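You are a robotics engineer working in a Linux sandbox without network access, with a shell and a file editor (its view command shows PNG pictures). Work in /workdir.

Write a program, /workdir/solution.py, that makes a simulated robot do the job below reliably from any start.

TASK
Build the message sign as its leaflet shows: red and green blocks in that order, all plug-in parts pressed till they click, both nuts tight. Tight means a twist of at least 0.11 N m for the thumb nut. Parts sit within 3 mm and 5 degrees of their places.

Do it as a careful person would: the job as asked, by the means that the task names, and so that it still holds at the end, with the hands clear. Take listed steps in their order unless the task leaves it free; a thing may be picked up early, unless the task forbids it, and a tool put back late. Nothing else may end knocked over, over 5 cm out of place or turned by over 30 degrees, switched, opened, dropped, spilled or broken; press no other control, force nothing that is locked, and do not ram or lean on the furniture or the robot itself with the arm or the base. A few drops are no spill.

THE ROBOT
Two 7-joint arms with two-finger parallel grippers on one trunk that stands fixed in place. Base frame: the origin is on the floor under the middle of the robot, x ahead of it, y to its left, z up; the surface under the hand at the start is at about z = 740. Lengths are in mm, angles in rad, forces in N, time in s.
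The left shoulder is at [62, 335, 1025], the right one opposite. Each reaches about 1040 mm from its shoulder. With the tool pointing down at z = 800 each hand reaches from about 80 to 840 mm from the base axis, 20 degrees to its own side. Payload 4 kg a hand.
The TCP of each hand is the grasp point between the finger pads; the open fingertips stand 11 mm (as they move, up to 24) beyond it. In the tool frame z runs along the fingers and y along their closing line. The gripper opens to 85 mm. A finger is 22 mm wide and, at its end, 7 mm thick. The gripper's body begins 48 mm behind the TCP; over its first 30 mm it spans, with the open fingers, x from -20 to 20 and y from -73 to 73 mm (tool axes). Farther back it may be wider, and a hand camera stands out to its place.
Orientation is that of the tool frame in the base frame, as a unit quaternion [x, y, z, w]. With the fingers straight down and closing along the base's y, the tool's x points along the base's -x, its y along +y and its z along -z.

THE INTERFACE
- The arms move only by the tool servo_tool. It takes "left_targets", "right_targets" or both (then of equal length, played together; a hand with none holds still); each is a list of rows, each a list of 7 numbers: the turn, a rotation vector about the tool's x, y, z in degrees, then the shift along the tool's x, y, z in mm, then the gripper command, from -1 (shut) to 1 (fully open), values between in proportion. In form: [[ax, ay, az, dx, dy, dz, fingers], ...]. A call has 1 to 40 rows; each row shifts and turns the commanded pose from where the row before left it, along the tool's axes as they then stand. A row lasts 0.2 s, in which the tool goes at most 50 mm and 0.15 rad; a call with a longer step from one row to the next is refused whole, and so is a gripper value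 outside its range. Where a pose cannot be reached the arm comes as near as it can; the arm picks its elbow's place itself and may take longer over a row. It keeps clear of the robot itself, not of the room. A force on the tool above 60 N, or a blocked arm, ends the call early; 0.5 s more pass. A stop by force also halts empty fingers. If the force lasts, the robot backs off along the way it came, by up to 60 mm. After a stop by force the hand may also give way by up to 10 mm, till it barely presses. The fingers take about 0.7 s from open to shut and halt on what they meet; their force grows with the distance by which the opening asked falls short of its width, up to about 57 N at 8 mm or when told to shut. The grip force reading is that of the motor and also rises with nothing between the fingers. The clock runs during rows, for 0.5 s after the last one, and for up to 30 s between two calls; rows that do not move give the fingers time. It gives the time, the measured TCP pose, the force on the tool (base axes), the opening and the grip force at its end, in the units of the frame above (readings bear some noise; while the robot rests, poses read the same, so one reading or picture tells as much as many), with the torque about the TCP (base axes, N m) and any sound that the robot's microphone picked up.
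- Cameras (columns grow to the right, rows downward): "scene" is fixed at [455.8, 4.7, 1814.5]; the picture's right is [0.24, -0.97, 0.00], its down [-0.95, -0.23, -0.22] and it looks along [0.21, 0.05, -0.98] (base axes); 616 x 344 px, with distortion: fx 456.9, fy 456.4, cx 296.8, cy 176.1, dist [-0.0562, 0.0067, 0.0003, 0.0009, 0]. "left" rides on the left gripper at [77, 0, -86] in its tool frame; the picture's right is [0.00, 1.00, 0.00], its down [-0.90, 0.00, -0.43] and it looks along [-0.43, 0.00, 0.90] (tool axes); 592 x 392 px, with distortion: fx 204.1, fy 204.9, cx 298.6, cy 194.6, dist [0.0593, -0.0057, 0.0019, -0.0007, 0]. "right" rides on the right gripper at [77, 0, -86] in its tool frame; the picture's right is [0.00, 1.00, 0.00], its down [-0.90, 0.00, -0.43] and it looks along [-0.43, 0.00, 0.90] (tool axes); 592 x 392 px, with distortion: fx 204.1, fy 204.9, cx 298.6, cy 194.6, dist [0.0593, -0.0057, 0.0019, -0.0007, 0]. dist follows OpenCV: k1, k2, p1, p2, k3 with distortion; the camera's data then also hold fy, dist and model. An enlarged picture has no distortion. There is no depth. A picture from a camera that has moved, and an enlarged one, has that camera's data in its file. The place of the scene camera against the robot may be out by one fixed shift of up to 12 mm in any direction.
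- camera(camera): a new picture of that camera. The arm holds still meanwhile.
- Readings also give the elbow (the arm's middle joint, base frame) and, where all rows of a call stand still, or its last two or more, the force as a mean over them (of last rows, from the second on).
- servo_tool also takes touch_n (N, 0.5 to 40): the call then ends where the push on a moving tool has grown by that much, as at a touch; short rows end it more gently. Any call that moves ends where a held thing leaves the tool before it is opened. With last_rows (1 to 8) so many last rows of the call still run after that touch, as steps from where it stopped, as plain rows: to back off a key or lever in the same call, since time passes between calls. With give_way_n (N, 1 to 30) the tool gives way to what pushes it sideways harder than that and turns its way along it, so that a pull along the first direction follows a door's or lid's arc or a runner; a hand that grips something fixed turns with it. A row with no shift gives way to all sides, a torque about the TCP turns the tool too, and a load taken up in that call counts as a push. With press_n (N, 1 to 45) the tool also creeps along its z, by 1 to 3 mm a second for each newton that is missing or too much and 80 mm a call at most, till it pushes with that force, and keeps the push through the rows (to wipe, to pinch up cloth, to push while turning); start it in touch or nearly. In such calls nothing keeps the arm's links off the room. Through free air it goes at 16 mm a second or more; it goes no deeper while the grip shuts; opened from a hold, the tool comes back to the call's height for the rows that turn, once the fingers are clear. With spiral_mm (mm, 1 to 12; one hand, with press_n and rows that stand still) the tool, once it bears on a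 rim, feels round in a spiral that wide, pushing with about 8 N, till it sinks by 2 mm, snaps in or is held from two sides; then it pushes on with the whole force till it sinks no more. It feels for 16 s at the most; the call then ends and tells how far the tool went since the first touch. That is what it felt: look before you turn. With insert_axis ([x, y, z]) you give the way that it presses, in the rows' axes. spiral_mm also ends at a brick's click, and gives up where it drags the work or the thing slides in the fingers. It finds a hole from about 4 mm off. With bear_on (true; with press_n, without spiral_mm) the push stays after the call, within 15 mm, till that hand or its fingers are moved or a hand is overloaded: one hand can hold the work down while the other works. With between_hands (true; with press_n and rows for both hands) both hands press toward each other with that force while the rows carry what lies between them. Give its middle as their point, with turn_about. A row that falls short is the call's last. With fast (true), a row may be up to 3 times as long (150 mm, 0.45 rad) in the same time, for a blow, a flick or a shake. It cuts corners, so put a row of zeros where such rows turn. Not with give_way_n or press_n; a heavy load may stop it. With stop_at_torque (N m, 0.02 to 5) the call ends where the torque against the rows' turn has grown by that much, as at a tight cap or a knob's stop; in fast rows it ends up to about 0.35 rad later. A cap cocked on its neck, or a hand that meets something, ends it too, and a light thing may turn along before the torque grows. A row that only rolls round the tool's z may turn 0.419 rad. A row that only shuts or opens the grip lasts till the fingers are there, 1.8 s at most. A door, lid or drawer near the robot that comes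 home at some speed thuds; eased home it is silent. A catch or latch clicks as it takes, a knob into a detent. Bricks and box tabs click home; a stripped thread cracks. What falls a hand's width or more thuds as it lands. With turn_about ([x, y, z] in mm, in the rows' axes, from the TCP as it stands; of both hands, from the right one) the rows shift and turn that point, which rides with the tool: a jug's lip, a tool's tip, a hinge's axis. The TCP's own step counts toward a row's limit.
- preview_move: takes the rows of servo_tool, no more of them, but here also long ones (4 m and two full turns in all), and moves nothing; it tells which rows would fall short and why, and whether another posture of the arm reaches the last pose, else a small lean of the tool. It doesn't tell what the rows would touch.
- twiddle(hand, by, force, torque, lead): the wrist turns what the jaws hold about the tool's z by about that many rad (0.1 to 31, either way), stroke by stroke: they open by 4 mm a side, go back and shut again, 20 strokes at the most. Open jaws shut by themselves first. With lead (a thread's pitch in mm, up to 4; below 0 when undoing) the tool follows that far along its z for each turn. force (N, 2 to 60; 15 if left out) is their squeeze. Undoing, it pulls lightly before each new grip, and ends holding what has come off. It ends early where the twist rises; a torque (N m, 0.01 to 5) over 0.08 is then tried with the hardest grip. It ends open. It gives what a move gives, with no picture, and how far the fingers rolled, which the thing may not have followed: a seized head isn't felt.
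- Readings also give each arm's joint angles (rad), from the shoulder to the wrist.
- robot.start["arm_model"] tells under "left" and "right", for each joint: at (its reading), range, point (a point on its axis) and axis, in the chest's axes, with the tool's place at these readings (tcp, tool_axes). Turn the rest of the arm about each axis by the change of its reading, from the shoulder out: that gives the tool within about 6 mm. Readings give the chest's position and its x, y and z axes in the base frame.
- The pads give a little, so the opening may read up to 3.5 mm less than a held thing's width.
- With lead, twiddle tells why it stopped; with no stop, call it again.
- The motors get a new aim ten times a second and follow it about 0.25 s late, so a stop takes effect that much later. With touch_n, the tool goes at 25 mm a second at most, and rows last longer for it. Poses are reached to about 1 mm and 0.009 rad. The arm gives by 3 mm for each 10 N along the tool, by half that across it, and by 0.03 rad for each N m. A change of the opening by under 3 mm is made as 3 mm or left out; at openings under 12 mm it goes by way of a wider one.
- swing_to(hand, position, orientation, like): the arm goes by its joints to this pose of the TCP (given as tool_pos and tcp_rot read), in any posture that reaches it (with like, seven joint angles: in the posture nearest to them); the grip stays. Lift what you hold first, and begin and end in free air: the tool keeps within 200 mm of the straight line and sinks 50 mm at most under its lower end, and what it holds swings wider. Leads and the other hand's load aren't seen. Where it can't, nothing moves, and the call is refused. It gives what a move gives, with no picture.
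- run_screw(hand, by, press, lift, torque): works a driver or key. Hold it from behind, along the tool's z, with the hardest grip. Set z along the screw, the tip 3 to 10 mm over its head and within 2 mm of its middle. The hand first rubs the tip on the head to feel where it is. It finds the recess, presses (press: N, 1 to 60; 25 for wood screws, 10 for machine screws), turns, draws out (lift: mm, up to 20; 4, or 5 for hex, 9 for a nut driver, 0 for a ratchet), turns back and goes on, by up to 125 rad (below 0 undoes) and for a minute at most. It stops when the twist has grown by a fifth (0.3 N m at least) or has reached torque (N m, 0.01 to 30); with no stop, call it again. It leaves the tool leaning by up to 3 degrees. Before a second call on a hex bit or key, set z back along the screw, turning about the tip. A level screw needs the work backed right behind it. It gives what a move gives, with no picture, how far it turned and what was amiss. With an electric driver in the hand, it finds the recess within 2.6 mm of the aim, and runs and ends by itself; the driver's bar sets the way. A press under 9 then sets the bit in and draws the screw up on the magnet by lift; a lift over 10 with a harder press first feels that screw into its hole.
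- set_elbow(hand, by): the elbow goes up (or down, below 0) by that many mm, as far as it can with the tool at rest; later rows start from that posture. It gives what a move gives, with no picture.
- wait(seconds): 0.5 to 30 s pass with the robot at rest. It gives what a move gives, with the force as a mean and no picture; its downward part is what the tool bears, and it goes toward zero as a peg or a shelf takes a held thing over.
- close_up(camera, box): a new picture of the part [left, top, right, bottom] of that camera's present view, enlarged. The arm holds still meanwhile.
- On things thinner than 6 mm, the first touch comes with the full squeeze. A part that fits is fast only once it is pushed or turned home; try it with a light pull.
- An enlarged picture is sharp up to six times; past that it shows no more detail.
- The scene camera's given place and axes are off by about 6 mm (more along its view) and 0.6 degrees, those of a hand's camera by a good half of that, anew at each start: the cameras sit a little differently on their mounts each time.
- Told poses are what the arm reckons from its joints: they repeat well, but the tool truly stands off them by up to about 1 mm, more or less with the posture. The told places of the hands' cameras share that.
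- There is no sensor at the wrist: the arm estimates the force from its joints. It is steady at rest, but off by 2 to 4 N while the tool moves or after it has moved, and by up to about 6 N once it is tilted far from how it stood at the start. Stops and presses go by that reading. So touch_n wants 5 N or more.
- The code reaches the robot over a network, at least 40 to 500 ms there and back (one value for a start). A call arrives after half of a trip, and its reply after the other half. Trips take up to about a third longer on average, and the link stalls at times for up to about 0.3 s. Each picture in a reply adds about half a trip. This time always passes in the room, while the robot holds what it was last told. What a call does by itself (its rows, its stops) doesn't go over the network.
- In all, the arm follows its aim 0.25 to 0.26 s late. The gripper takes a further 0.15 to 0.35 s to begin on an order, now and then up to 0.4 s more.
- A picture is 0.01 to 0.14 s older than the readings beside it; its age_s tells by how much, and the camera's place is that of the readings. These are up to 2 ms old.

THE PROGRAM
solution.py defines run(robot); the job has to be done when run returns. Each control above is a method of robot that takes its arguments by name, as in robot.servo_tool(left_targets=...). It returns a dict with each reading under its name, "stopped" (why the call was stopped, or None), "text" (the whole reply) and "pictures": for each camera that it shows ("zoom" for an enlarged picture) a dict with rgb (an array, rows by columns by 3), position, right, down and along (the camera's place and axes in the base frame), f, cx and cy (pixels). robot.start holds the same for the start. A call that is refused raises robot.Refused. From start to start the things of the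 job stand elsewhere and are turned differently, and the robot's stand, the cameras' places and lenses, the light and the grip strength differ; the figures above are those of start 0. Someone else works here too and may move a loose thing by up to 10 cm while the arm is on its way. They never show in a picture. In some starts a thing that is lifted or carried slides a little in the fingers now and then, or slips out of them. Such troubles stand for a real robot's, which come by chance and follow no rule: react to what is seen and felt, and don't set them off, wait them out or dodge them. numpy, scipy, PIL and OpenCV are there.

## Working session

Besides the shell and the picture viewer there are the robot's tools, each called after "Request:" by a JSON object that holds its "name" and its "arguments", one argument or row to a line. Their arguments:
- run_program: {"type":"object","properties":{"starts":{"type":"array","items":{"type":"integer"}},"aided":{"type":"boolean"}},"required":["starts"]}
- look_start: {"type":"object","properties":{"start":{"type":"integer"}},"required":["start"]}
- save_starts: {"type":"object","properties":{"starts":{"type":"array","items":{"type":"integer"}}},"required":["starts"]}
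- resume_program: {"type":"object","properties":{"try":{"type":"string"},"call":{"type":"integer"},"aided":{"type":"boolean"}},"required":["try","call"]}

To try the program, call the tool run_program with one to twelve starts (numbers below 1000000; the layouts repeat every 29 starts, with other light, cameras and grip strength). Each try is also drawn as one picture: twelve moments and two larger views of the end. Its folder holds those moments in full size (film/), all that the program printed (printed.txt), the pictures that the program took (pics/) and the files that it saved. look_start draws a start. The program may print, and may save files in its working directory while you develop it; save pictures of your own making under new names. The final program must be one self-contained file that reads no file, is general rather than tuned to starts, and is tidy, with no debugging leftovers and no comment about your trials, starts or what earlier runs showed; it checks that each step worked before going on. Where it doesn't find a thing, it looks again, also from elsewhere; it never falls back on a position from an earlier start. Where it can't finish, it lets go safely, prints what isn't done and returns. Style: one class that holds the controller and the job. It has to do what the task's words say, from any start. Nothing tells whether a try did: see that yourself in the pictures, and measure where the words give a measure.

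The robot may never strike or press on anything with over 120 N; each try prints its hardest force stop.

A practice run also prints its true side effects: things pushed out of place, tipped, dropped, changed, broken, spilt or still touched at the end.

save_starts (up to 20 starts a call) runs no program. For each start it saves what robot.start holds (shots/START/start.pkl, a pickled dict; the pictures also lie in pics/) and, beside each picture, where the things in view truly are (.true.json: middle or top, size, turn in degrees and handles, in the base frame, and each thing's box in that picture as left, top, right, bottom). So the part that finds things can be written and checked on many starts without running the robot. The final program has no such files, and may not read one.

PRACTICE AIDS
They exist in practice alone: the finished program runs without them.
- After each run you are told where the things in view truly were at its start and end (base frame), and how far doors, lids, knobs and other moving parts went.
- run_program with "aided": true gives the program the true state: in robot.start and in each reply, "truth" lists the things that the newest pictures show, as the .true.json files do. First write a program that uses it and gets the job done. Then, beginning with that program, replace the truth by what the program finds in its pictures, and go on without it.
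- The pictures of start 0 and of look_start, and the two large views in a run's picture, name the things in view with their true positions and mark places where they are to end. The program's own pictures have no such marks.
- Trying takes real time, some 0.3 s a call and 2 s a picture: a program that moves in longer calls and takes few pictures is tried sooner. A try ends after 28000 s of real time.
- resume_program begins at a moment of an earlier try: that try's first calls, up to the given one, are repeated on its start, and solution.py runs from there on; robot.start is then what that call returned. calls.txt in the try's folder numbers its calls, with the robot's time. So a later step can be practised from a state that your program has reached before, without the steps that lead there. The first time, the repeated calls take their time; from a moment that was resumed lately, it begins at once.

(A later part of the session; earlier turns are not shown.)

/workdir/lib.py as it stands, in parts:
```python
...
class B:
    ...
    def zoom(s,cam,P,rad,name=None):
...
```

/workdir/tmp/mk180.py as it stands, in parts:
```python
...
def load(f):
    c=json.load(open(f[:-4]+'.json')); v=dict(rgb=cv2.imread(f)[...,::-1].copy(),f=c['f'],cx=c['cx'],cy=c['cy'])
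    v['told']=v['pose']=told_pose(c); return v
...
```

Request:
{"name": "run_program", "arguments": {
  "starts": [191,192,193,194,195,196,197,198,199,200]
}}

```text
start 191: the program ran to its end; ended at 1122 s after 503 calls; force stops 0; side effects: none; picture: runs/090_start191/film.png
truly, at the start (base frame, mm): sign back plate middle [572.0, 37.0, 764.0], turned -91.0 degrees; driver board middle [460.0, 253.0, 758.0], turned -93.0 degrees; sign surround middle [486.0, -153.0, 752.0], turned -92.0 degrees; sign window middle [753.0, 267.0, 755.0], turned -97.0 degrees; sign bezel middle [713.0, -186.0, 756.0], turned -93.0 degrees; green dot matrix block middle [648.0, 178.0, 747.0], turned 99.0 degrees; red dot matrix block middle [554.0, 345.0, 747.0], turned -53.0 degrees; red dot matrix block middle [627.0, -214.0, 747.0], turned -23.0 degrees; green dot matrix block middle [793.0, -156.0, 747.0], turned 92.0 degrees; red dot matrix block middle [662.0, 358.0, 747.0], turned -97.0 degrees; red dot matrix block middle [586.0, 275.0, 747.0], turned 30.0 degrees; controller card middle [473.0, -374.0, 747.0], turned -44.0 degrees; buzzer middle [551.0, -257.0, 748.0], turned 68.0 degrees; thumb nut middle [423.0, -228.0, 747.0], turned -122.0 degrees; thumb nut middle [682.0, -399.0, 747.0], turned 7.0 degrees; parts rest middle [460.0, 253.0, 747.0], turned -93.0 degrees
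truly, at the end (base frame, mm): sign back plate middle [572.0, 36.0, 764.0], turned -92.0 degrees; driver board middle [572.0, 36.0, 756.0], turned -92.0 degrees; sign surround middle [572.0, 37.0, 760.0], turned -92.0 degrees; sign window middle [572.0, 37.0, 773.0], turned -92.0 degrees; sign bezel middle [572.0, 36.0, 777.0], turned -92.0 degrees; green dot matrix block middle [575.0, 133.0, 762.0], turned 88.0 degrees; red dot matrix block middle [570.0, -22.0, 762.0], turned -92.0 degrees; red dot matrix block middle [573.0, 56.0, 762.0], turned 88.0 degrees; green dot matrix block middle [571.0, 17.0, 762.0], turned 88.0 degrees; red dot matrix block middle [569.0, -61.0, 762.0], turned 88.0 degrees; red dot matrix block middle [574.0, 94.0, 762.0], turned -92.0 degrees; thumb nut middle [577.0, 194.0, 787.0], turned -95.0 degrees; thumb nut middle [566.0, -122.0, 787.0], turned 6.0 degrees; power lead middle [569.0, -525.0, 743.0]; power plug middle [664.0, -477.0, 747.0], turned -90.0 degrees; power plug middle [664.0, -573.0, 747.0], turned -90.0 degrees
Blocks from left to right: green, red, red, green, red, red
The sign is built.

start 192: the program ran to its end; ended at 1402 s after 640 calls; force stops 0; side effects: none; picture: runs/090_start192/film.png
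truly, at the start (base frame, mm): sign back plate middle [611.0, 70.0, 764.0], turned -87.0 degrees; driver board middle [462.0, 264.0, 758.0], turned -89.0 degrees; sign surround middle [493.0, -94.0, 752.0], turned -92.0 degrees; sign window middle [734.0, 259.0, 755.0], turned -90.0 degrees; sign bezel middle [728.0, -149.0, 756.0], turned -87.0 degrees; green dot matrix block middle [574.0, 391.0, 747.0], turned 80.0 degrees; red dot matrix block middle [549.0, 310.0, 747.0], turned 109.0 degrees; red dot matrix block middle [569.0, -338.0, 747.0], turned 168.0 degrees; green dot matrix block middle [577.0, -203.0, 747.0], turned -90.0 degrees; red dot matrix block middle [578.0, 458.0, 747.0], turned -163.0 degrees; red dot matrix block middle [614.0, 309.0, 747.0], turned 151.0 degrees; controller card middle [649.0, -300.0, 747.0], turned -64.0 degrees; buzzer middle [424.0, -64.0, 748.0], turned -47.0 degrees; thumb nut middle [514.0, -363.0, 747.0], turned 2.0 degrees; thumb nut middle [700.0, -383.0, 747.0], turned 158.0 degrees; parts rest middle [462.0, 264.0, 747.0], turned -89.0 degrees
truly, at the end (base frame, mm): sign back plate middle [610.0, 69.0, 764.0], turned -87.0 degrees; driver board middle [610.0, 68.0, 756.0], turned -87.0 degrees; sign surround middle [610.0, 68.0, 760.0], turned -87.0 degrees; sign window middle [610.0, 68.0, 773.0], turned -87.0 degrees; sign bezel middle [609.0, 68.0, 777.0], turned -87.0 degrees; green dot matrix block middle [605.0, 165.0, 762.0], turned -87.0 degrees; red dot matrix block middle [607.0, 126.0, 762.0], turned 93.0 degrees; red dot matrix block middle [615.0, -29.0, 762.0], turned -87.0 degrees; green dot matrix block middle [611.0, 49.0, 762.0], turned -87.0 degrees; red dot matrix block middle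 [613.0, 10.0, 762.0], turned 93.0 degrees; red dot matrix block middle [609.0, 88.0, 762.0], turned 93.0 degrees; thumb nut middle [602.0, 227.0, 787.0], turned 14.0 degrees; thumb nut middle [617.0, -89.0, 787.0], turned 149.0 degrees; power lead middle [569.0, -475.0, 743.0]; power plug middle [664.0, -523.0, 747.0], turned -90.0 degrees; data plug middle [665.0, -597.0, 747.0], turned -90.0 degrees
Blocks from left to right: green, red, red, green, red, red
Trouble: the red block slipped.
Trouble: the red block slipped.
Trouble: the thumb nut slipped.
The sign is built.

start 193: the program ran to its end; ended at 1030 s after 468 calls; force stops 0; side effects: none; picture: runs/090_start193/film.png
truly, at the start (base frame, mm): sign back plate middle [572.0, -95.0, 764.0], turned -94.0 degrees; driver board middle [411.0, 153.0, 758.0], turned -94.0 degrees; sign surround middle [424.0, -250.0, 752.0], turned -90.0 degrees; sign window middle [677.0, 162.0, 755.0], turned -87.0 degrees; sign bezel middle [683.0, -246.0, 756.0], turned -89.0 degrees; green dot matrix block middle [590.0, 212.0, 747.0], turned -152.0 degrees; red dot matrix block middle [512.0, 176.0, 747.0], turned 176.0 degrees; red dot matrix block middle [625.0, -462.0, 747.0], turned 81.0 degrees; green dot matrix block middle [641.0, -528.0, 747.0], turned -115.0 degrees; red dot matrix block middle [588.0, 290.0, 747.0], turned 88.0 degrees; red dot matrix block middle [590.0, 118.0, 747.0], turned 73.0 degrees; controller card middle [358.0, -138.0, 747.0], turned 3.0 degrees; buzzer middle [511.0, -307.0, 748.0], turned -32.0 degrees; thumb nut middle [494.0, -185.0, 747.0], turned 141.0 degrees; thumb nut middle [540.0, -412.0, 747.0], turned 96.0 degrees; parts rest middle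 [411.0, 153.0, 747.0], turned -94.0 degrees
truly, at the end (base frame, mm): sign back plate middle [570.0, -94.0, 764.0], turned -93.0 degrees; driver board middle [570.0, -94.0, 756.0], turned -93.0 degrees; sign surround middle [570.0, -94.0, 760.0], turned -94.0 degrees; sign window middle [570.0, -94.0, 773.0], turned -93.0 degrees; sign bezel middle [570.0, -94.0, 777.0], turned -93.0 degrees; green dot matrix block middle [576.0, 2.0, 762.0], turned 87.0 degrees; red dot matrix block middle [572.0, -75.0, 762.0], turned 87.0 degrees; red dot matrix block middle [567.0, -153.0, 762.0], turned -93.0 degrees; green dot matrix block middle [569.0, -114.0, 762.0], turned -93.0 degrees; red dot matrix block middle [565.0, -191.0, 762.0], turned 86.0 degrees; red dot matrix block middle [574.0, -36.0, 762.0], turned 87.0 degrees; controller card middle [563.0, -226.0, 762.0], turned 86.0 degrees; thumb nut middle [580.0, 64.0, 787.0], turned 156.0 degrees; thumb nut middle [561.0, -252.0, 787.0], turned 118.0 degrees; power lead middle [519.0, -625.0, 743.0]; power plug middle [614.0, -577.0, 747.0], turned -90.0 degrees
Blocks from left to right: green, red, red, green, red, red
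The sign is built.

start 194: the program ran to its end; ended at 1327 s after 543 calls; force stops 0; side effects: none; picture: runs/090_start194/film.png
truly, at the start (base frame, mm): sign back plate middle [597.0, -29.0, 764.0], turned -83.0 degrees; driver board middle [480.0, 175.0, 758.0], turned -90.0 degrees; sign surround middle [435.0, -291.0, 752.0], turned -84.0 degrees; sign window middle [776.0, 182.0, 755.0], turned -94.0 degrees; sign bezel middle [724.0, -190.0, 756.0], turned -92.0 degrees; green dot matrix block middle [684.0, 262.0, 747.0], turned 165.0 degrees; red dot matrix block middle [573.0, 216.0, 747.0], turned 26.0 degrees; red dot matrix block middle [533.0, -267.0, 747.0], turned 49.0 degrees; green dot matrix block middle [535.0, -394.0, 747.0], turned -32.0 degrees; red dot matrix block middle [666.0, 348.0, 747.0], turned 122.0 degrees; red dot matrix block middle [412.0, 222.0, 747.0], turned -90.0 degrees; controller card middle [808.0, -193.0, 747.0], turned 139.0 degrees; buzzer middle [508.0, -321.0, 748.0], turned -172.0 degrees; thumb nut middle [633.0, -372.0, 747.0], turned 43.0 degrees; thumb nut middle [520.0, -499.0, 747.0], turned 87.0 degrees; parts rest middle [480.0, 175.0, 747.0], turned -90.0 degrees
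truly, at the end (base frame, mm): sign back plate middle [597.0, -29.0, 764.0], turned -83.0 degrees; driver board middle [597.0, -29.0, 756.0], turned -83.0 degrees; sign surround middle [597.0, -29.0, 760.0], turned -83.0 degrees; sign window middle [597.0, -28.0, 773.0], turned -83.0 degrees; sign bezel middle [597.0, -29.0, 777.0], turned -83.0 degrees; green dot matrix block middle [586.0, 68.0, 762.0], turned 97.0 degrees; red dot matrix block middle [595.0, -9.0, 762.0], turned -83.0 degrees; red dot matrix block middle [604.0, -86.0, 762.0], turned 97.0 degrees; green dot matrix block middle [600.0, -48.0, 762.0], turned 97.0 degrees; red dot matrix block middle [609.0, -125.0, 762.0], turned 97.0 degrees; red dot matrix block middle [591.0, 29.0, 762.0], turned -83.0 degrees; controller card middle [612.0, -159.0, 762.0], turned 96.0 degrees; thumb nut middle [579.0, 128.0, 787.0], turned 87.0 degrees; thumb nut middle [615.0, -186.0, 787.0], turned 119.0 degrees; power lead middle [569.0, -575.0, 743.0]; power plug middle [664.0, -527.0, 747.0], turned -90.0 degrees
Blocks from left to right: green, red, red, green, red, red
Trouble: the fingers missed the controller card.
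The sign is built.

start 195: the program ran to its end; ended at 1307 s after 579 calls; force stops 0; side effects: none; picture: runs/090_start195/film.png
truly, at the start (base frame, mm): sign back plate middle [697.0, -49.0, 764.0], turned -90.0 degrees; driver board middle [575.0, 154.0, 758.0], turned -103.0 degrees; sign surround middle [587.0, -259.0, 752.0], turned -87.0 degrees; sign window middle [812.0, 150.0, 755.0], turned -91.0 degrees; sign bezel middle [824.0, -228.0, 756.0], turned -90.0 degrees; green dot matrix block middle [736.0, 348.0, 747.0], turned -126.0 degrees; red dot matrix block middle [730.0, 173.0, 747.0], turned -104.0 degrees; red dot matrix block middle [768.0, -465.0, 747.0], turned 83.0 degrees; green dot matrix block middle [692.0, -406.0, 747.0], turned -72.0 degrees; red dot matrix block middle [634.0, 362.0, 747.0], turned -59.0 degrees; red dot matrix block middle [673.0, 246.0, 747.0], turned -11.0 degrees; controller card middle [582.0, -480.0, 747.0], turned 176.0 degrees; buzzer middle [606.0, -42.0, 748.0], turned -178.0 degrees; thumb nut middle [518.0, -178.0, 747.0], turned -34.0 degrees; thumb nut middle [673.0, -299.0, 747.0], turned 95.0 degrees; parts rest middle [575.0, 154.0, 747.0], turned -103.0 degrees
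truly, at the end (base frame, mm): sign back plate middle [667.0, -49.0, 764.0], turned -84.0 degrees; driver board middle [667.0, -49.0, 756.0], turned -84.0 degrees; sign surround middle [667.0, -49.0, 760.0], turned -84.0 degrees; sign window middle [667.0, -49.0, 773.0], turned -84.0 degrees; sign bezel middle [667.0, -49.0, 777.0], turned -84.0 degrees; green dot matrix block middle [658.0, 48.0, 762.0], turned 96.0 degrees; red dot matrix block middle [662.0, 9.0, 762.0], turned -84.0 degrees; red dot matrix block middle [673.0, -107.0, 762.0], turned -84.0 degrees; green dot matrix block middle [669.0, -68.0, 762.0], turned 96.0 degrees; red dot matrix block middle [665.0, -30.0, 762.0], turned -84.0 degrees; red dot matrix block middle [677.0, -145.0, 762.0], turned 96.0 degrees; buzzer middle [654.0, 82.0, 762.0], turned 127.0 degrees; thumb nut middle [651.0, 108.0, 787.0], turned 0.0 degrees; thumb nut middle [684.0, -206.0, 787.0], turned 116.0 degrees; power lead middle [669.0, -575.0, 743.0]; power plug middle [764.0, -527.0, 747.0], turned -90.0 degrees
Blocks from left to right: green, red, red, green, red, red
Trouble: the thumb nut slipped.
The sign is built.

start 196: the program ran to its end; ended at 1319 s after 629 calls; force stops 0; side effects: none; picture: runs/090_start196/film.png
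truly, at the start (base frame, mm): sign back plate middle [727.0, -59.0, 764.0], turned -90.0 degrees; driver board middle [554.0, 102.0, 758.0], turned -91.0 degrees; sign surround middle [558.0, -263.0, 752.0], turned -88.0 degrees; sign window middle [870.0, 136.0, 755.0], turned -80.0 degrees; sign bezel middle [884.0, -253.0, 756.0], turned -86.0 degrees; green dot matrix block middle [737.0, 167.0, 747.0], turned 170.0 degrees; red dot matrix block middle [635.0, 178.0, 747.0], turned -100.0 degrees; red dot matrix block middle [644.0, -346.0, 747.0], turned 55.0 degrees; green dot matrix block middle [732.0, -282.0, 747.0], turned 150.0 degrees; red dot matrix block middle [722.0, 225.0, 747.0], turned 4.0 degrees; red dot matrix block middle [654.0, 264.0, 747.0], turned 102.0 degrees; controller card middle [715.0, -518.0, 747.0], turned 71.0 degrees; buzzer middle [624.0, -475.0, 748.0], turned 31.0 degrees; thumb nut middle [739.0, -458.0, 747.0], turned 103.0 degrees; thumb nut middle [623.0, -154.0, 747.0], turned -163.0 degrees; parts rest middle [554.0, 102.0, 747.0], turned -91.0 degrees
truly, at the end (base frame, mm): sign back plate middle [664.0, -32.0, 764.0], turned -83.0 degrees; driver board middle [664.0, -32.0, 756.0], turned -83.0 degrees; sign surround middle [663.0, -32.0, 760.0], turned -83.0 degrees; sign window middle [664.0, -32.0, 773.0], turned -83.0 degrees; sign bezel middle [664.0, -32.0, 777.0], turned -83.0 degrees; green dot matrix block middle [652.0, 64.0, 762.0], turned 97.0 degrees; red dot matrix block middle [661.0, -13.0, 762.0], turned -83.0 degrees; red dot matrix block middle [671.0, -90.0, 762.0], turned 97.0 degrees; green dot matrix block middle [666.0, -52.0, 762.0], turned -83.0 degrees; red dot matrix block middle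 [657.0, 25.0, 762.0], turned -83.0 degrees; red dot matrix block middle [675.0, -129.0, 762.0], turned 97.0 degrees; controller card middle [679.0, -163.0, 762.0], turned 97.0 degrees; buzzer middle [648.0, 99.0, 762.0], turned -6.0 degrees; thumb nut middle [682.0, -189.0, 787.0], turned 110.0 degrees; thumb nut middle [645.0, 125.0, 787.0], turned -134.0 degrees; power lead middle [669.0, -625.0, 743.0]
Blocks from left to right: green, red, red, green, red, red
Trouble: the red block is no longer there.
The sign is built.

start 197: the program ran to its end; ended at 1198 s after 580 calls; force stops 0; side effects: none; picture: runs/090_start197/film.png
truly, at the start (base frame, mm): sign back plate middle [611.0, -123.0, 764.0], turned -89.0 degrees; driver board middle [460.0, 104.0, 758.0], turned -96.0 degrees; sign surround middle [466.0, -352.0, 752.0], turned -95.0 degrees; sign window middle [771.0, 33.0, 755.0], turned -91.0 degrees; sign bezel middle [714.0, -333.0, 756.0], turned -87.0 degrees; green dot matrix block middle [569.0, 152.0, 747.0], turned 60.0 degrees; red dot matrix block middle [679.0, 234.0, 747.0], turned -131.0 degrees; red dot matrix block middle [698.0, -575.0, 747.0], turned 164.0 degrees; green dot matrix block middle [558.0, -403.0, 747.0], turned -61.0 degrees; red dot matrix block middle [552.0, 234.0, 747.0], turned -2.0 degrees; red dot matrix block middle [667.0, 108.0, 747.0], turned -105.0 degrees; controller card middle [628.0, -475.0, 747.0], turned 170.0 degrees; buzzer middle [687.0, -69.0, 748.0], turned -106.0 degrees; thumb nut middle [808.0, -364.0, 747.0], turned 176.0 degrees; thumb nut middle [629.0, -357.0, 747.0], turned 10.0 degrees; parts rest middle [460.0, 104.0, 747.0], turned -96.0 degrees
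truly, at the end (base frame, mm): sign back plate middle [607.0, -123.0, 764.0], turned -88.0 degrees; driver board middle [607.0, -123.0, 756.0], turned -88.0 degrees; sign surround middle [607.0, -123.0, 760.0], turned -88.0 degrees; sign window middle [607.0, -123.0, 773.0], turned -88.0 degrees; sign bezel middle [607.0, -123.0, 777.0], turned -88.0 degrees; green dot matrix block middle [604.0, -26.0, 762.0], turned -88.0 degrees; red dot matrix block middle [609.0, -220.0, 762.0], turned -89.0 degrees; red dot matrix block middle [608.0, -181.0, 762.0], turned -88.0 degrees; green dot matrix block middle [607.0, -143.0, 762.0], turned 92.0 degrees; red dot matrix block middle [606.0, -104.0, 762.0], turned -88.0 degrees; red dot matrix block middle [605.0, -65.0, 762.0], turned -88.0 degrees; buzzer middle [603.0, 9.0, 762.0], turned -45.0 degrees; thumb nut middle [611.0, -281.0, 787.0], turned 154.0 degrees; thumb nut middle [602.0, 35.0, 787.0], turned 54.0 degrees; power supply middle [602.0, 650.0, 754.0], turned -93.0 degrees; power lead middle [569.0, -675.0, 743.0]
Blocks from left to right: green, red, red, green, red, red
Trouble: the green block is not where it was seen.
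The sign is built.

start 198: the program ran to its end; ended at 1318 s after 531 calls; force stops 0; side effects: none; picture: runs/090_start198/film.png
truly, at the start (base frame, mm): sign back plate middle [633.0, 30.0, 764.0], turned -87.0 degrees; driver board middle [522.0, 228.0, 758.0], turned -88.0 degrees; sign surround middle [538.0, -132.0, 752.0], turned -89.0 degrees; sign window middle [819.0, 233.0, 755.0], turned -79.0 degrees; sign bezel middle [778.0, -165.0, 756.0], turned -90.0 degrees; green dot matrix block middle [595.0, 412.0, 747.0], turned -133.0 degrees; red dot matrix block middle [609.0, 277.0, 747.0], turned -155.0 degrees; red dot matrix block middle [638.0, -243.0, 747.0], turned 96.0 degrees; green dot matrix block middle [544.0, -363.0, 747.0], turned -163.0 degrees; red dot matrix block middle [677.0, 407.0, 747.0], turned 51.0 degrees; red dot matrix block middle [701.0, 257.0, 747.0], turned -164.0 degrees; controller card middle [854.0, -132.0, 747.0], turned -2.0 degrees; buzzer middle [682.0, -347.0, 748.0], turned -9.0 degrees; thumb nut middle [488.0, -339.0, 747.0], turned -120.0 degrees; thumb nut middle [724.0, 112.0, 747.0], turned 121.0 degrees; parts rest middle [522.0, 228.0, 747.0], turned -88.0 degrees
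truly, at the end (base frame, mm): sign back plate middle [633.0, 30.0, 764.0], turned -87.0 degrees; driver board middle [633.0, 30.0, 756.0], turned -87.0 degrees; sign surround middle [633.0, 30.0, 760.0], turned -87.0 degrees; sign window middle [633.0, 30.0, 773.0], turned -87.0 degrees; sign bezel middle [633.0, 30.0, 777.0], turned -87.0 degrees; green dot matrix block middle [627.0, 127.0, 762.0], turned 93.0 degrees; red dot matrix block middle [632.0, 49.0, 762.0], turned 93.0 degrees; red dot matrix block middle [636.0, -28.0, 762.0], turned 93.0 degrees; green dot matrix block middle [634.0, 11.0, 762.0], turned -87.0 degrees; red dot matrix block middle [638.0, -67.0, 762.0], turned -87.0 degrees; red dot matrix block middle [630.0, 88.0, 762.0], turned 93.0 degrees; controller card middle [640.0, -102.0, 762.0], turned 93.0 degrees; buzzer middle [626.0, 162.0, 762.0], turned -66.0 degrees; thumb nut middle [642.0, -127.0, 787.0], turned -111.0 degrees; thumb nut middle [624.0, 188.0, 787.0], turned 119.0 degrees; power lead middle [619.0, -525.0, 743.0]
Blocks from left to right: green, red, red, green, red, red
The sign is built.

start 199: the program ran to its end; ended at 1273 s after 619 calls; force stops 0; side effects: none; picture: runs/090_start199/film.png
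truly, at the start (base frame, mm): sign back plate middle [672.0, -51.0, 764.0], turned -94.0 degrees; driver board middle [539.0, 143.0, 758.0], turned -101.0 degrees; sign surround middle [530.0, -215.0, 752.0], turned -90.0 degrees; sign window middle [778.0, 175.0, 755.0], turned -90.0 degrees; sign bezel middle [779.0, -198.0, 756.0], turned -91.0 degrees; green dot matrix block middle [698.0, 355.0, 747.0], turned -135.0 degrees; red dot matrix block middle [694.0, 205.0, 747.0], turned 160.0 degrees; red dot matrix block middle [868.0, -405.0, 747.0], turned 79.0 degrees; green dot matrix block middle [638.0, -318.0, 747.0], turned -91.0 degrees; red dot matrix block middle [649.0, 282.0, 747.0], turned 29.0 degrees; red dot matrix block middle [508.0, 368.0, 747.0], turned -178.0 degrees; controller card middle [797.0, -458.0, 747.0], turned -138.0 degrees; buzzer middle [469.0, -110.0, 748.0], turned 168.0 degrees; thumb nut middle [703.0, -419.0, 747.0], turned 95.0 degrees; thumb nut middle [589.0, -243.0, 747.0], turned 20.0 degrees; parts rest middle [539.0, 143.0, 747.0], turned -101.0 degrees
truly, at the end (base frame, mm): sign back plate middle [663.0, -51.0, 764.0], turned -84.0 degrees; driver board middle [663.0, -51.0, 756.0], turned -84.0 degrees; sign surround middle [663.0, -51.0, 760.0], turned -84.0 degrees; sign window middle [663.0, -51.0, 773.0], turned -84.0 degrees; sign bezel middle [663.0, -51.0, 777.0], turned -84.0 degrees; green dot matrix block middle [652.0, 45.0, 762.0], turned 96.0 degrees; red dot matrix block middle [657.0, 7.0, 762.0], turned 96.0 degrees; red dot matrix block middle [670.0, -109.0, 762.0], turned -84.0 degrees; green dot matrix block middle [665.0, -70.0, 762.0], turned -84.0 degrees; red dot matrix block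 middle [661.0, -32.0, 762.0], turned -84.0 degrees; red dot matrix block middle [674.0, -148.0, 762.0], turned -84.0 degrees; controller card middle [678.0, -182.0, 762.0], turned 96.0 degrees; buzzer middle [648.0, 80.0, 762.0], turned 129.0 degrees; thumb nut middle [680.0, -208.0, 787.0], turned 102.0 degrees; thumb nut middle [645.0, 106.0, 787.0], turned 35.0 degrees; power lead middle [619.0, -575.0, 743.0]
Blocks from left to right: green, red, red, green, red, red
Trouble: the red block slipped.
The sign is built.

start 200: the program ran to its end; ended at 1866 s after 872 calls; force stops 0; side effects: none; picture: runs/090_start200/film.png
truly, at the start (base frame, mm): sign back plate middle [705.0, 18.0, 764.0], turned -90.0 degrees; driver board middle [586.0, 267.0, 758.0], turned -93.0 degrees; sign surround middle [559.0, -113.0, 752.0], turned -95.0 degrees; sign window middle [849.0, 250.0, 755.0], turned -85.0 degrees; sign bezel middle [844.0, -161.0, 756.0], turned -86.0 degrees; green dot matrix block middle [755.0, 330.0, 747.0], turned -103.0 degrees; red dot matrix block middle [750.0, 249.0, 747.0], turned 127.0 degrees; red dot matrix block middle [758.0, -219.0, 747.0], turned 94.0 degrees; green dot matrix block middle [771.0, -378.0, 747.0], turned -83.0 degrees; red dot matrix block middle [693.0, 321.0, 747.0], turned -89.0 degrees; red dot matrix block middle [717.0, 392.0, 747.0], turned -90.0 degrees; controller card middle [655.0, -198.0, 747.0], turned 67.0 degrees; buzzer middle [639.0, -105.0, 748.0], turned 49.0 degrees; thumb nut middle [647.0, -298.0, 747.0], turned 76.0 degrees; thumb nut middle [688.0, -244.0, 747.0], turned -1.0 degrees; parts rest middle [586.0, 267.0, 747.0], turned -93.0 degrees
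truly, at the end (base frame, mm): sign back plate middle [664.0, 93.0, 764.0], turned -96.0 degrees; driver board middle [664.0, 93.0, 756.0], turned -96.0 degrees; sign surround middle [663.0, 93.0, 760.0], turned -96.0 degrees; sign window middle [664.0, 94.0, 773.0], turned -96.0 degrees; sign bezel middle [664.0, 93.0, 777.0], turned -96.0 degrees; green dot matrix block middle [674.0, 189.0, 762.0], turned 84.0 degrees; red dot matrix block middle [666.0, 112.0, 762.0], turned 84.0 degrees; red dot matrix block middle [654.0, -4.0, 762.0], turned 84.0 degrees; green dot matrix block middle [662.0, 74.0, 762.0], turned -96.0 degrees; red dot matrix block middle [670.0, 151.0, 762.0], turned -96.0 degrees; red dot matrix block middle [658.0, 35.0, 762.0], turned 84.0 degrees; controller card middle [650.0, -38.0, 762.0], turned 84.0 degrees; buzzer middle [678.0, 224.0, 762.0], turned -77.0 degrees; thumb nut middle [647.0, -64.0, 787.0], turned 104.0 degrees; thumb nut middle [681.0, 250.0, 787.0], turned 60.0 degrees; power lead middle [669.0, -525.0, 743.0]
Blocks from left to right: green, red, red, green, red, red
Trouble: the fingers missed the green block.
Trouble: the thumb nut slipped.
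Trouble: the thumb nut slipped.
Trouble: the thumb nut slipped.
Trouble: the thumb nut slipped.
The sign is built.
```

```bash
cd /workdir && md5sum solution.py runs/090_start191/solution.py runs/090_start200/solution.py && cat > tmp/open_sign.py <<'EOF'
import glob,json,cv2,numpy as np
signs={191:(572,36,-92),192:(610,68,-87),193:(570,-94,-93),194:(597,-29,-83),195:(667,-49,-84),196:(664,-32,-83),197:(607,-123,-88),198:(633,30,-87),199:(663,-51,-84),200:(664,93,-96)}
rows=[]
for s,(x,y,yaw) in signs.items():
    fs=sorted(glob.glob(f'runs/090_start{s}/pics/*zoom.png'),key=lambda f:int(f.split('/')[-1].split('_')[0]))
    u,v=np.meshgrid(np.linspace(-180,180,900),np.linspace(40,-40,200))
    a=np.radians(yaw); ex=np.array([np.cos(a),np.sin(a),0]); ey=np.array([-np.sin(a),np.cos(a),0])
    P=np.array([x,y,769.])+u[...,None]*ex+v[...,None]*ey
    best=[]
    for f in fs[len(fs)//3:]:
        c=json.load(open(f[:-4]+'.json')); im=cv2.imread(f)
        d=P-np.array(c['position']); z=d@np.array(c['along'])
        px=(c['cx']+c['f']*(d@np.array(c['right']))/z).astype('f4'); py=(c['cy']+c['f']*(d@np.array(c['down']))/z).astype('f4')
        w=cv2.remap(im,px,py,cv2.INTER_LINEAR); w[z<=0]=0
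        b,g,r=[w[...,i].astype(float) for i in range(3)]
        yel=((r>1.6*b+20)&(g>1.3*b+10)&(r>g))
        best.append((min(r[50:150,30:70][yel[50:150,30:70]].sum(),r[50:150,-70:-30][yel[50:150,-70:-30]].sum()),w))
    row=cv2.resize(max(best,key=lambda t:t[0])[1],None,fx=.7,fy=.7)
    cv2.putText(row,str(s),(2,14),0,.5,(255,255,255),1); rows.append(row)
cv2.imwrite('tmp/m.png',np.hstack([np.vstack(rows[:5]),np.vstack(rows[5:])]))
EOF
python3 tmp/open_sign.py; cat runs/090_*/printed.txt | sort | uniq -c
```

```text
99d6c196e4a8fb785a6629d02ad6f386  solution.py
99d6c196e4a8fb785a6629d02ad6f386  runs/090_start191/solution.py
99d6c196e4a8fb785a6629d02ad6f386  runs/090_start200/solution.py
     10 Blocks from left to right: green, red, red, green, red, red
     10 The sign is built.
      1 Trouble: the fingers missed the controller card.
      1 Trouble: the fingers missed the green block.
      1 Trouble: the green block is not where it was seen.
      1 Trouble: the red block is no longer there.
      3 Trouble: the red block slipped.
      6 Trouble: the thumb nut slipped.
```

View /workdir/tmp/m.png

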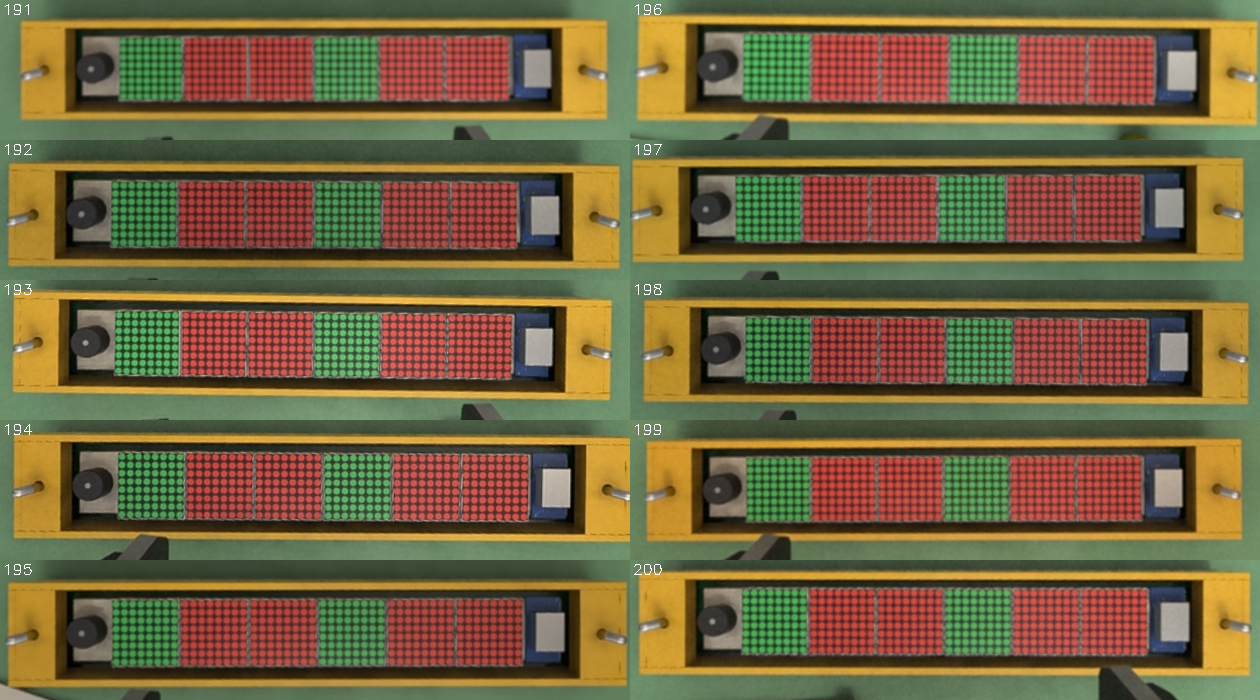

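View /workdir/runs/090_start200/film.png

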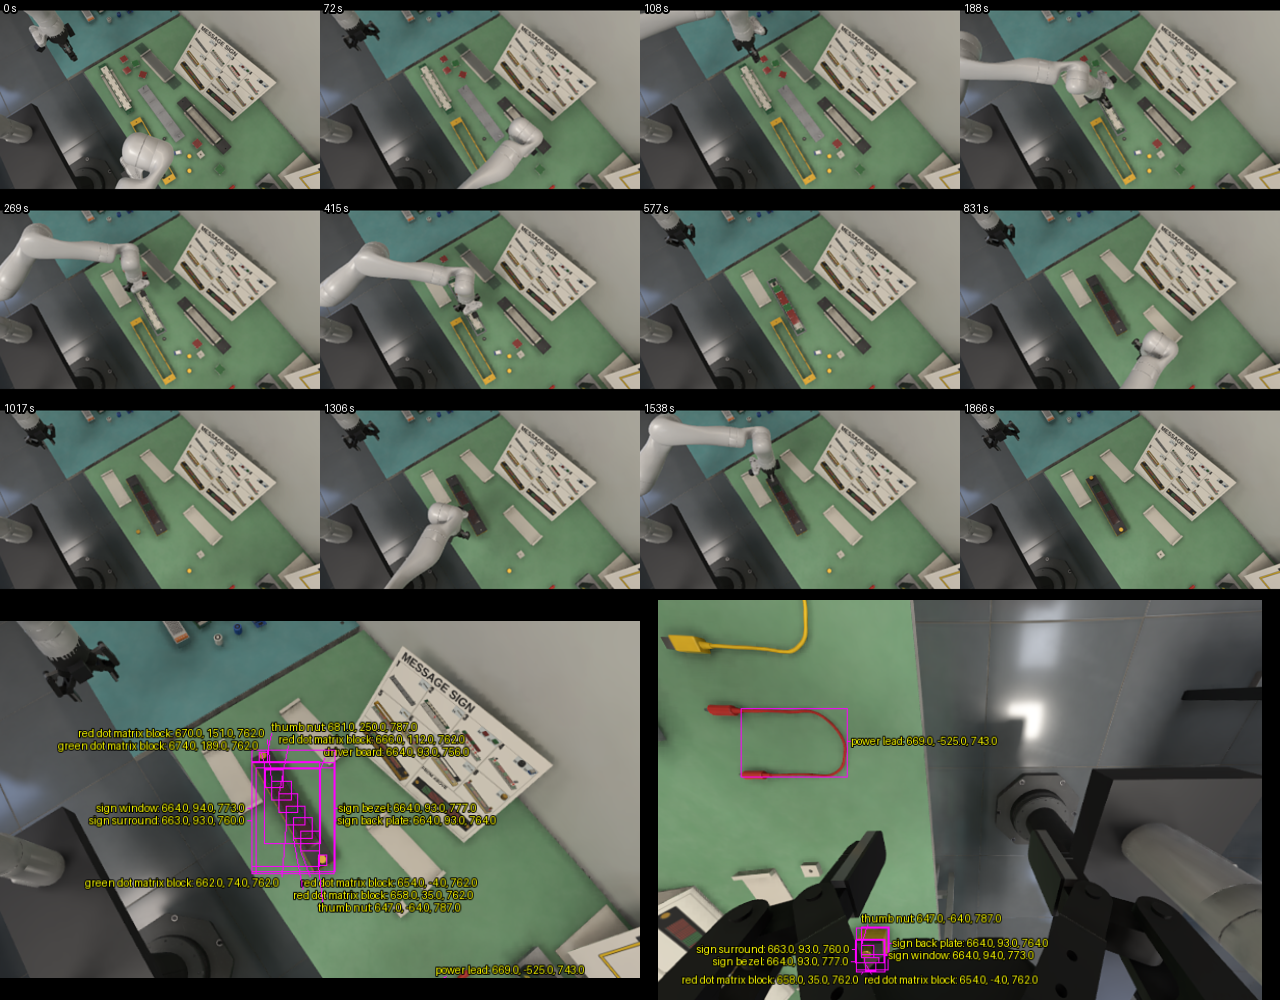

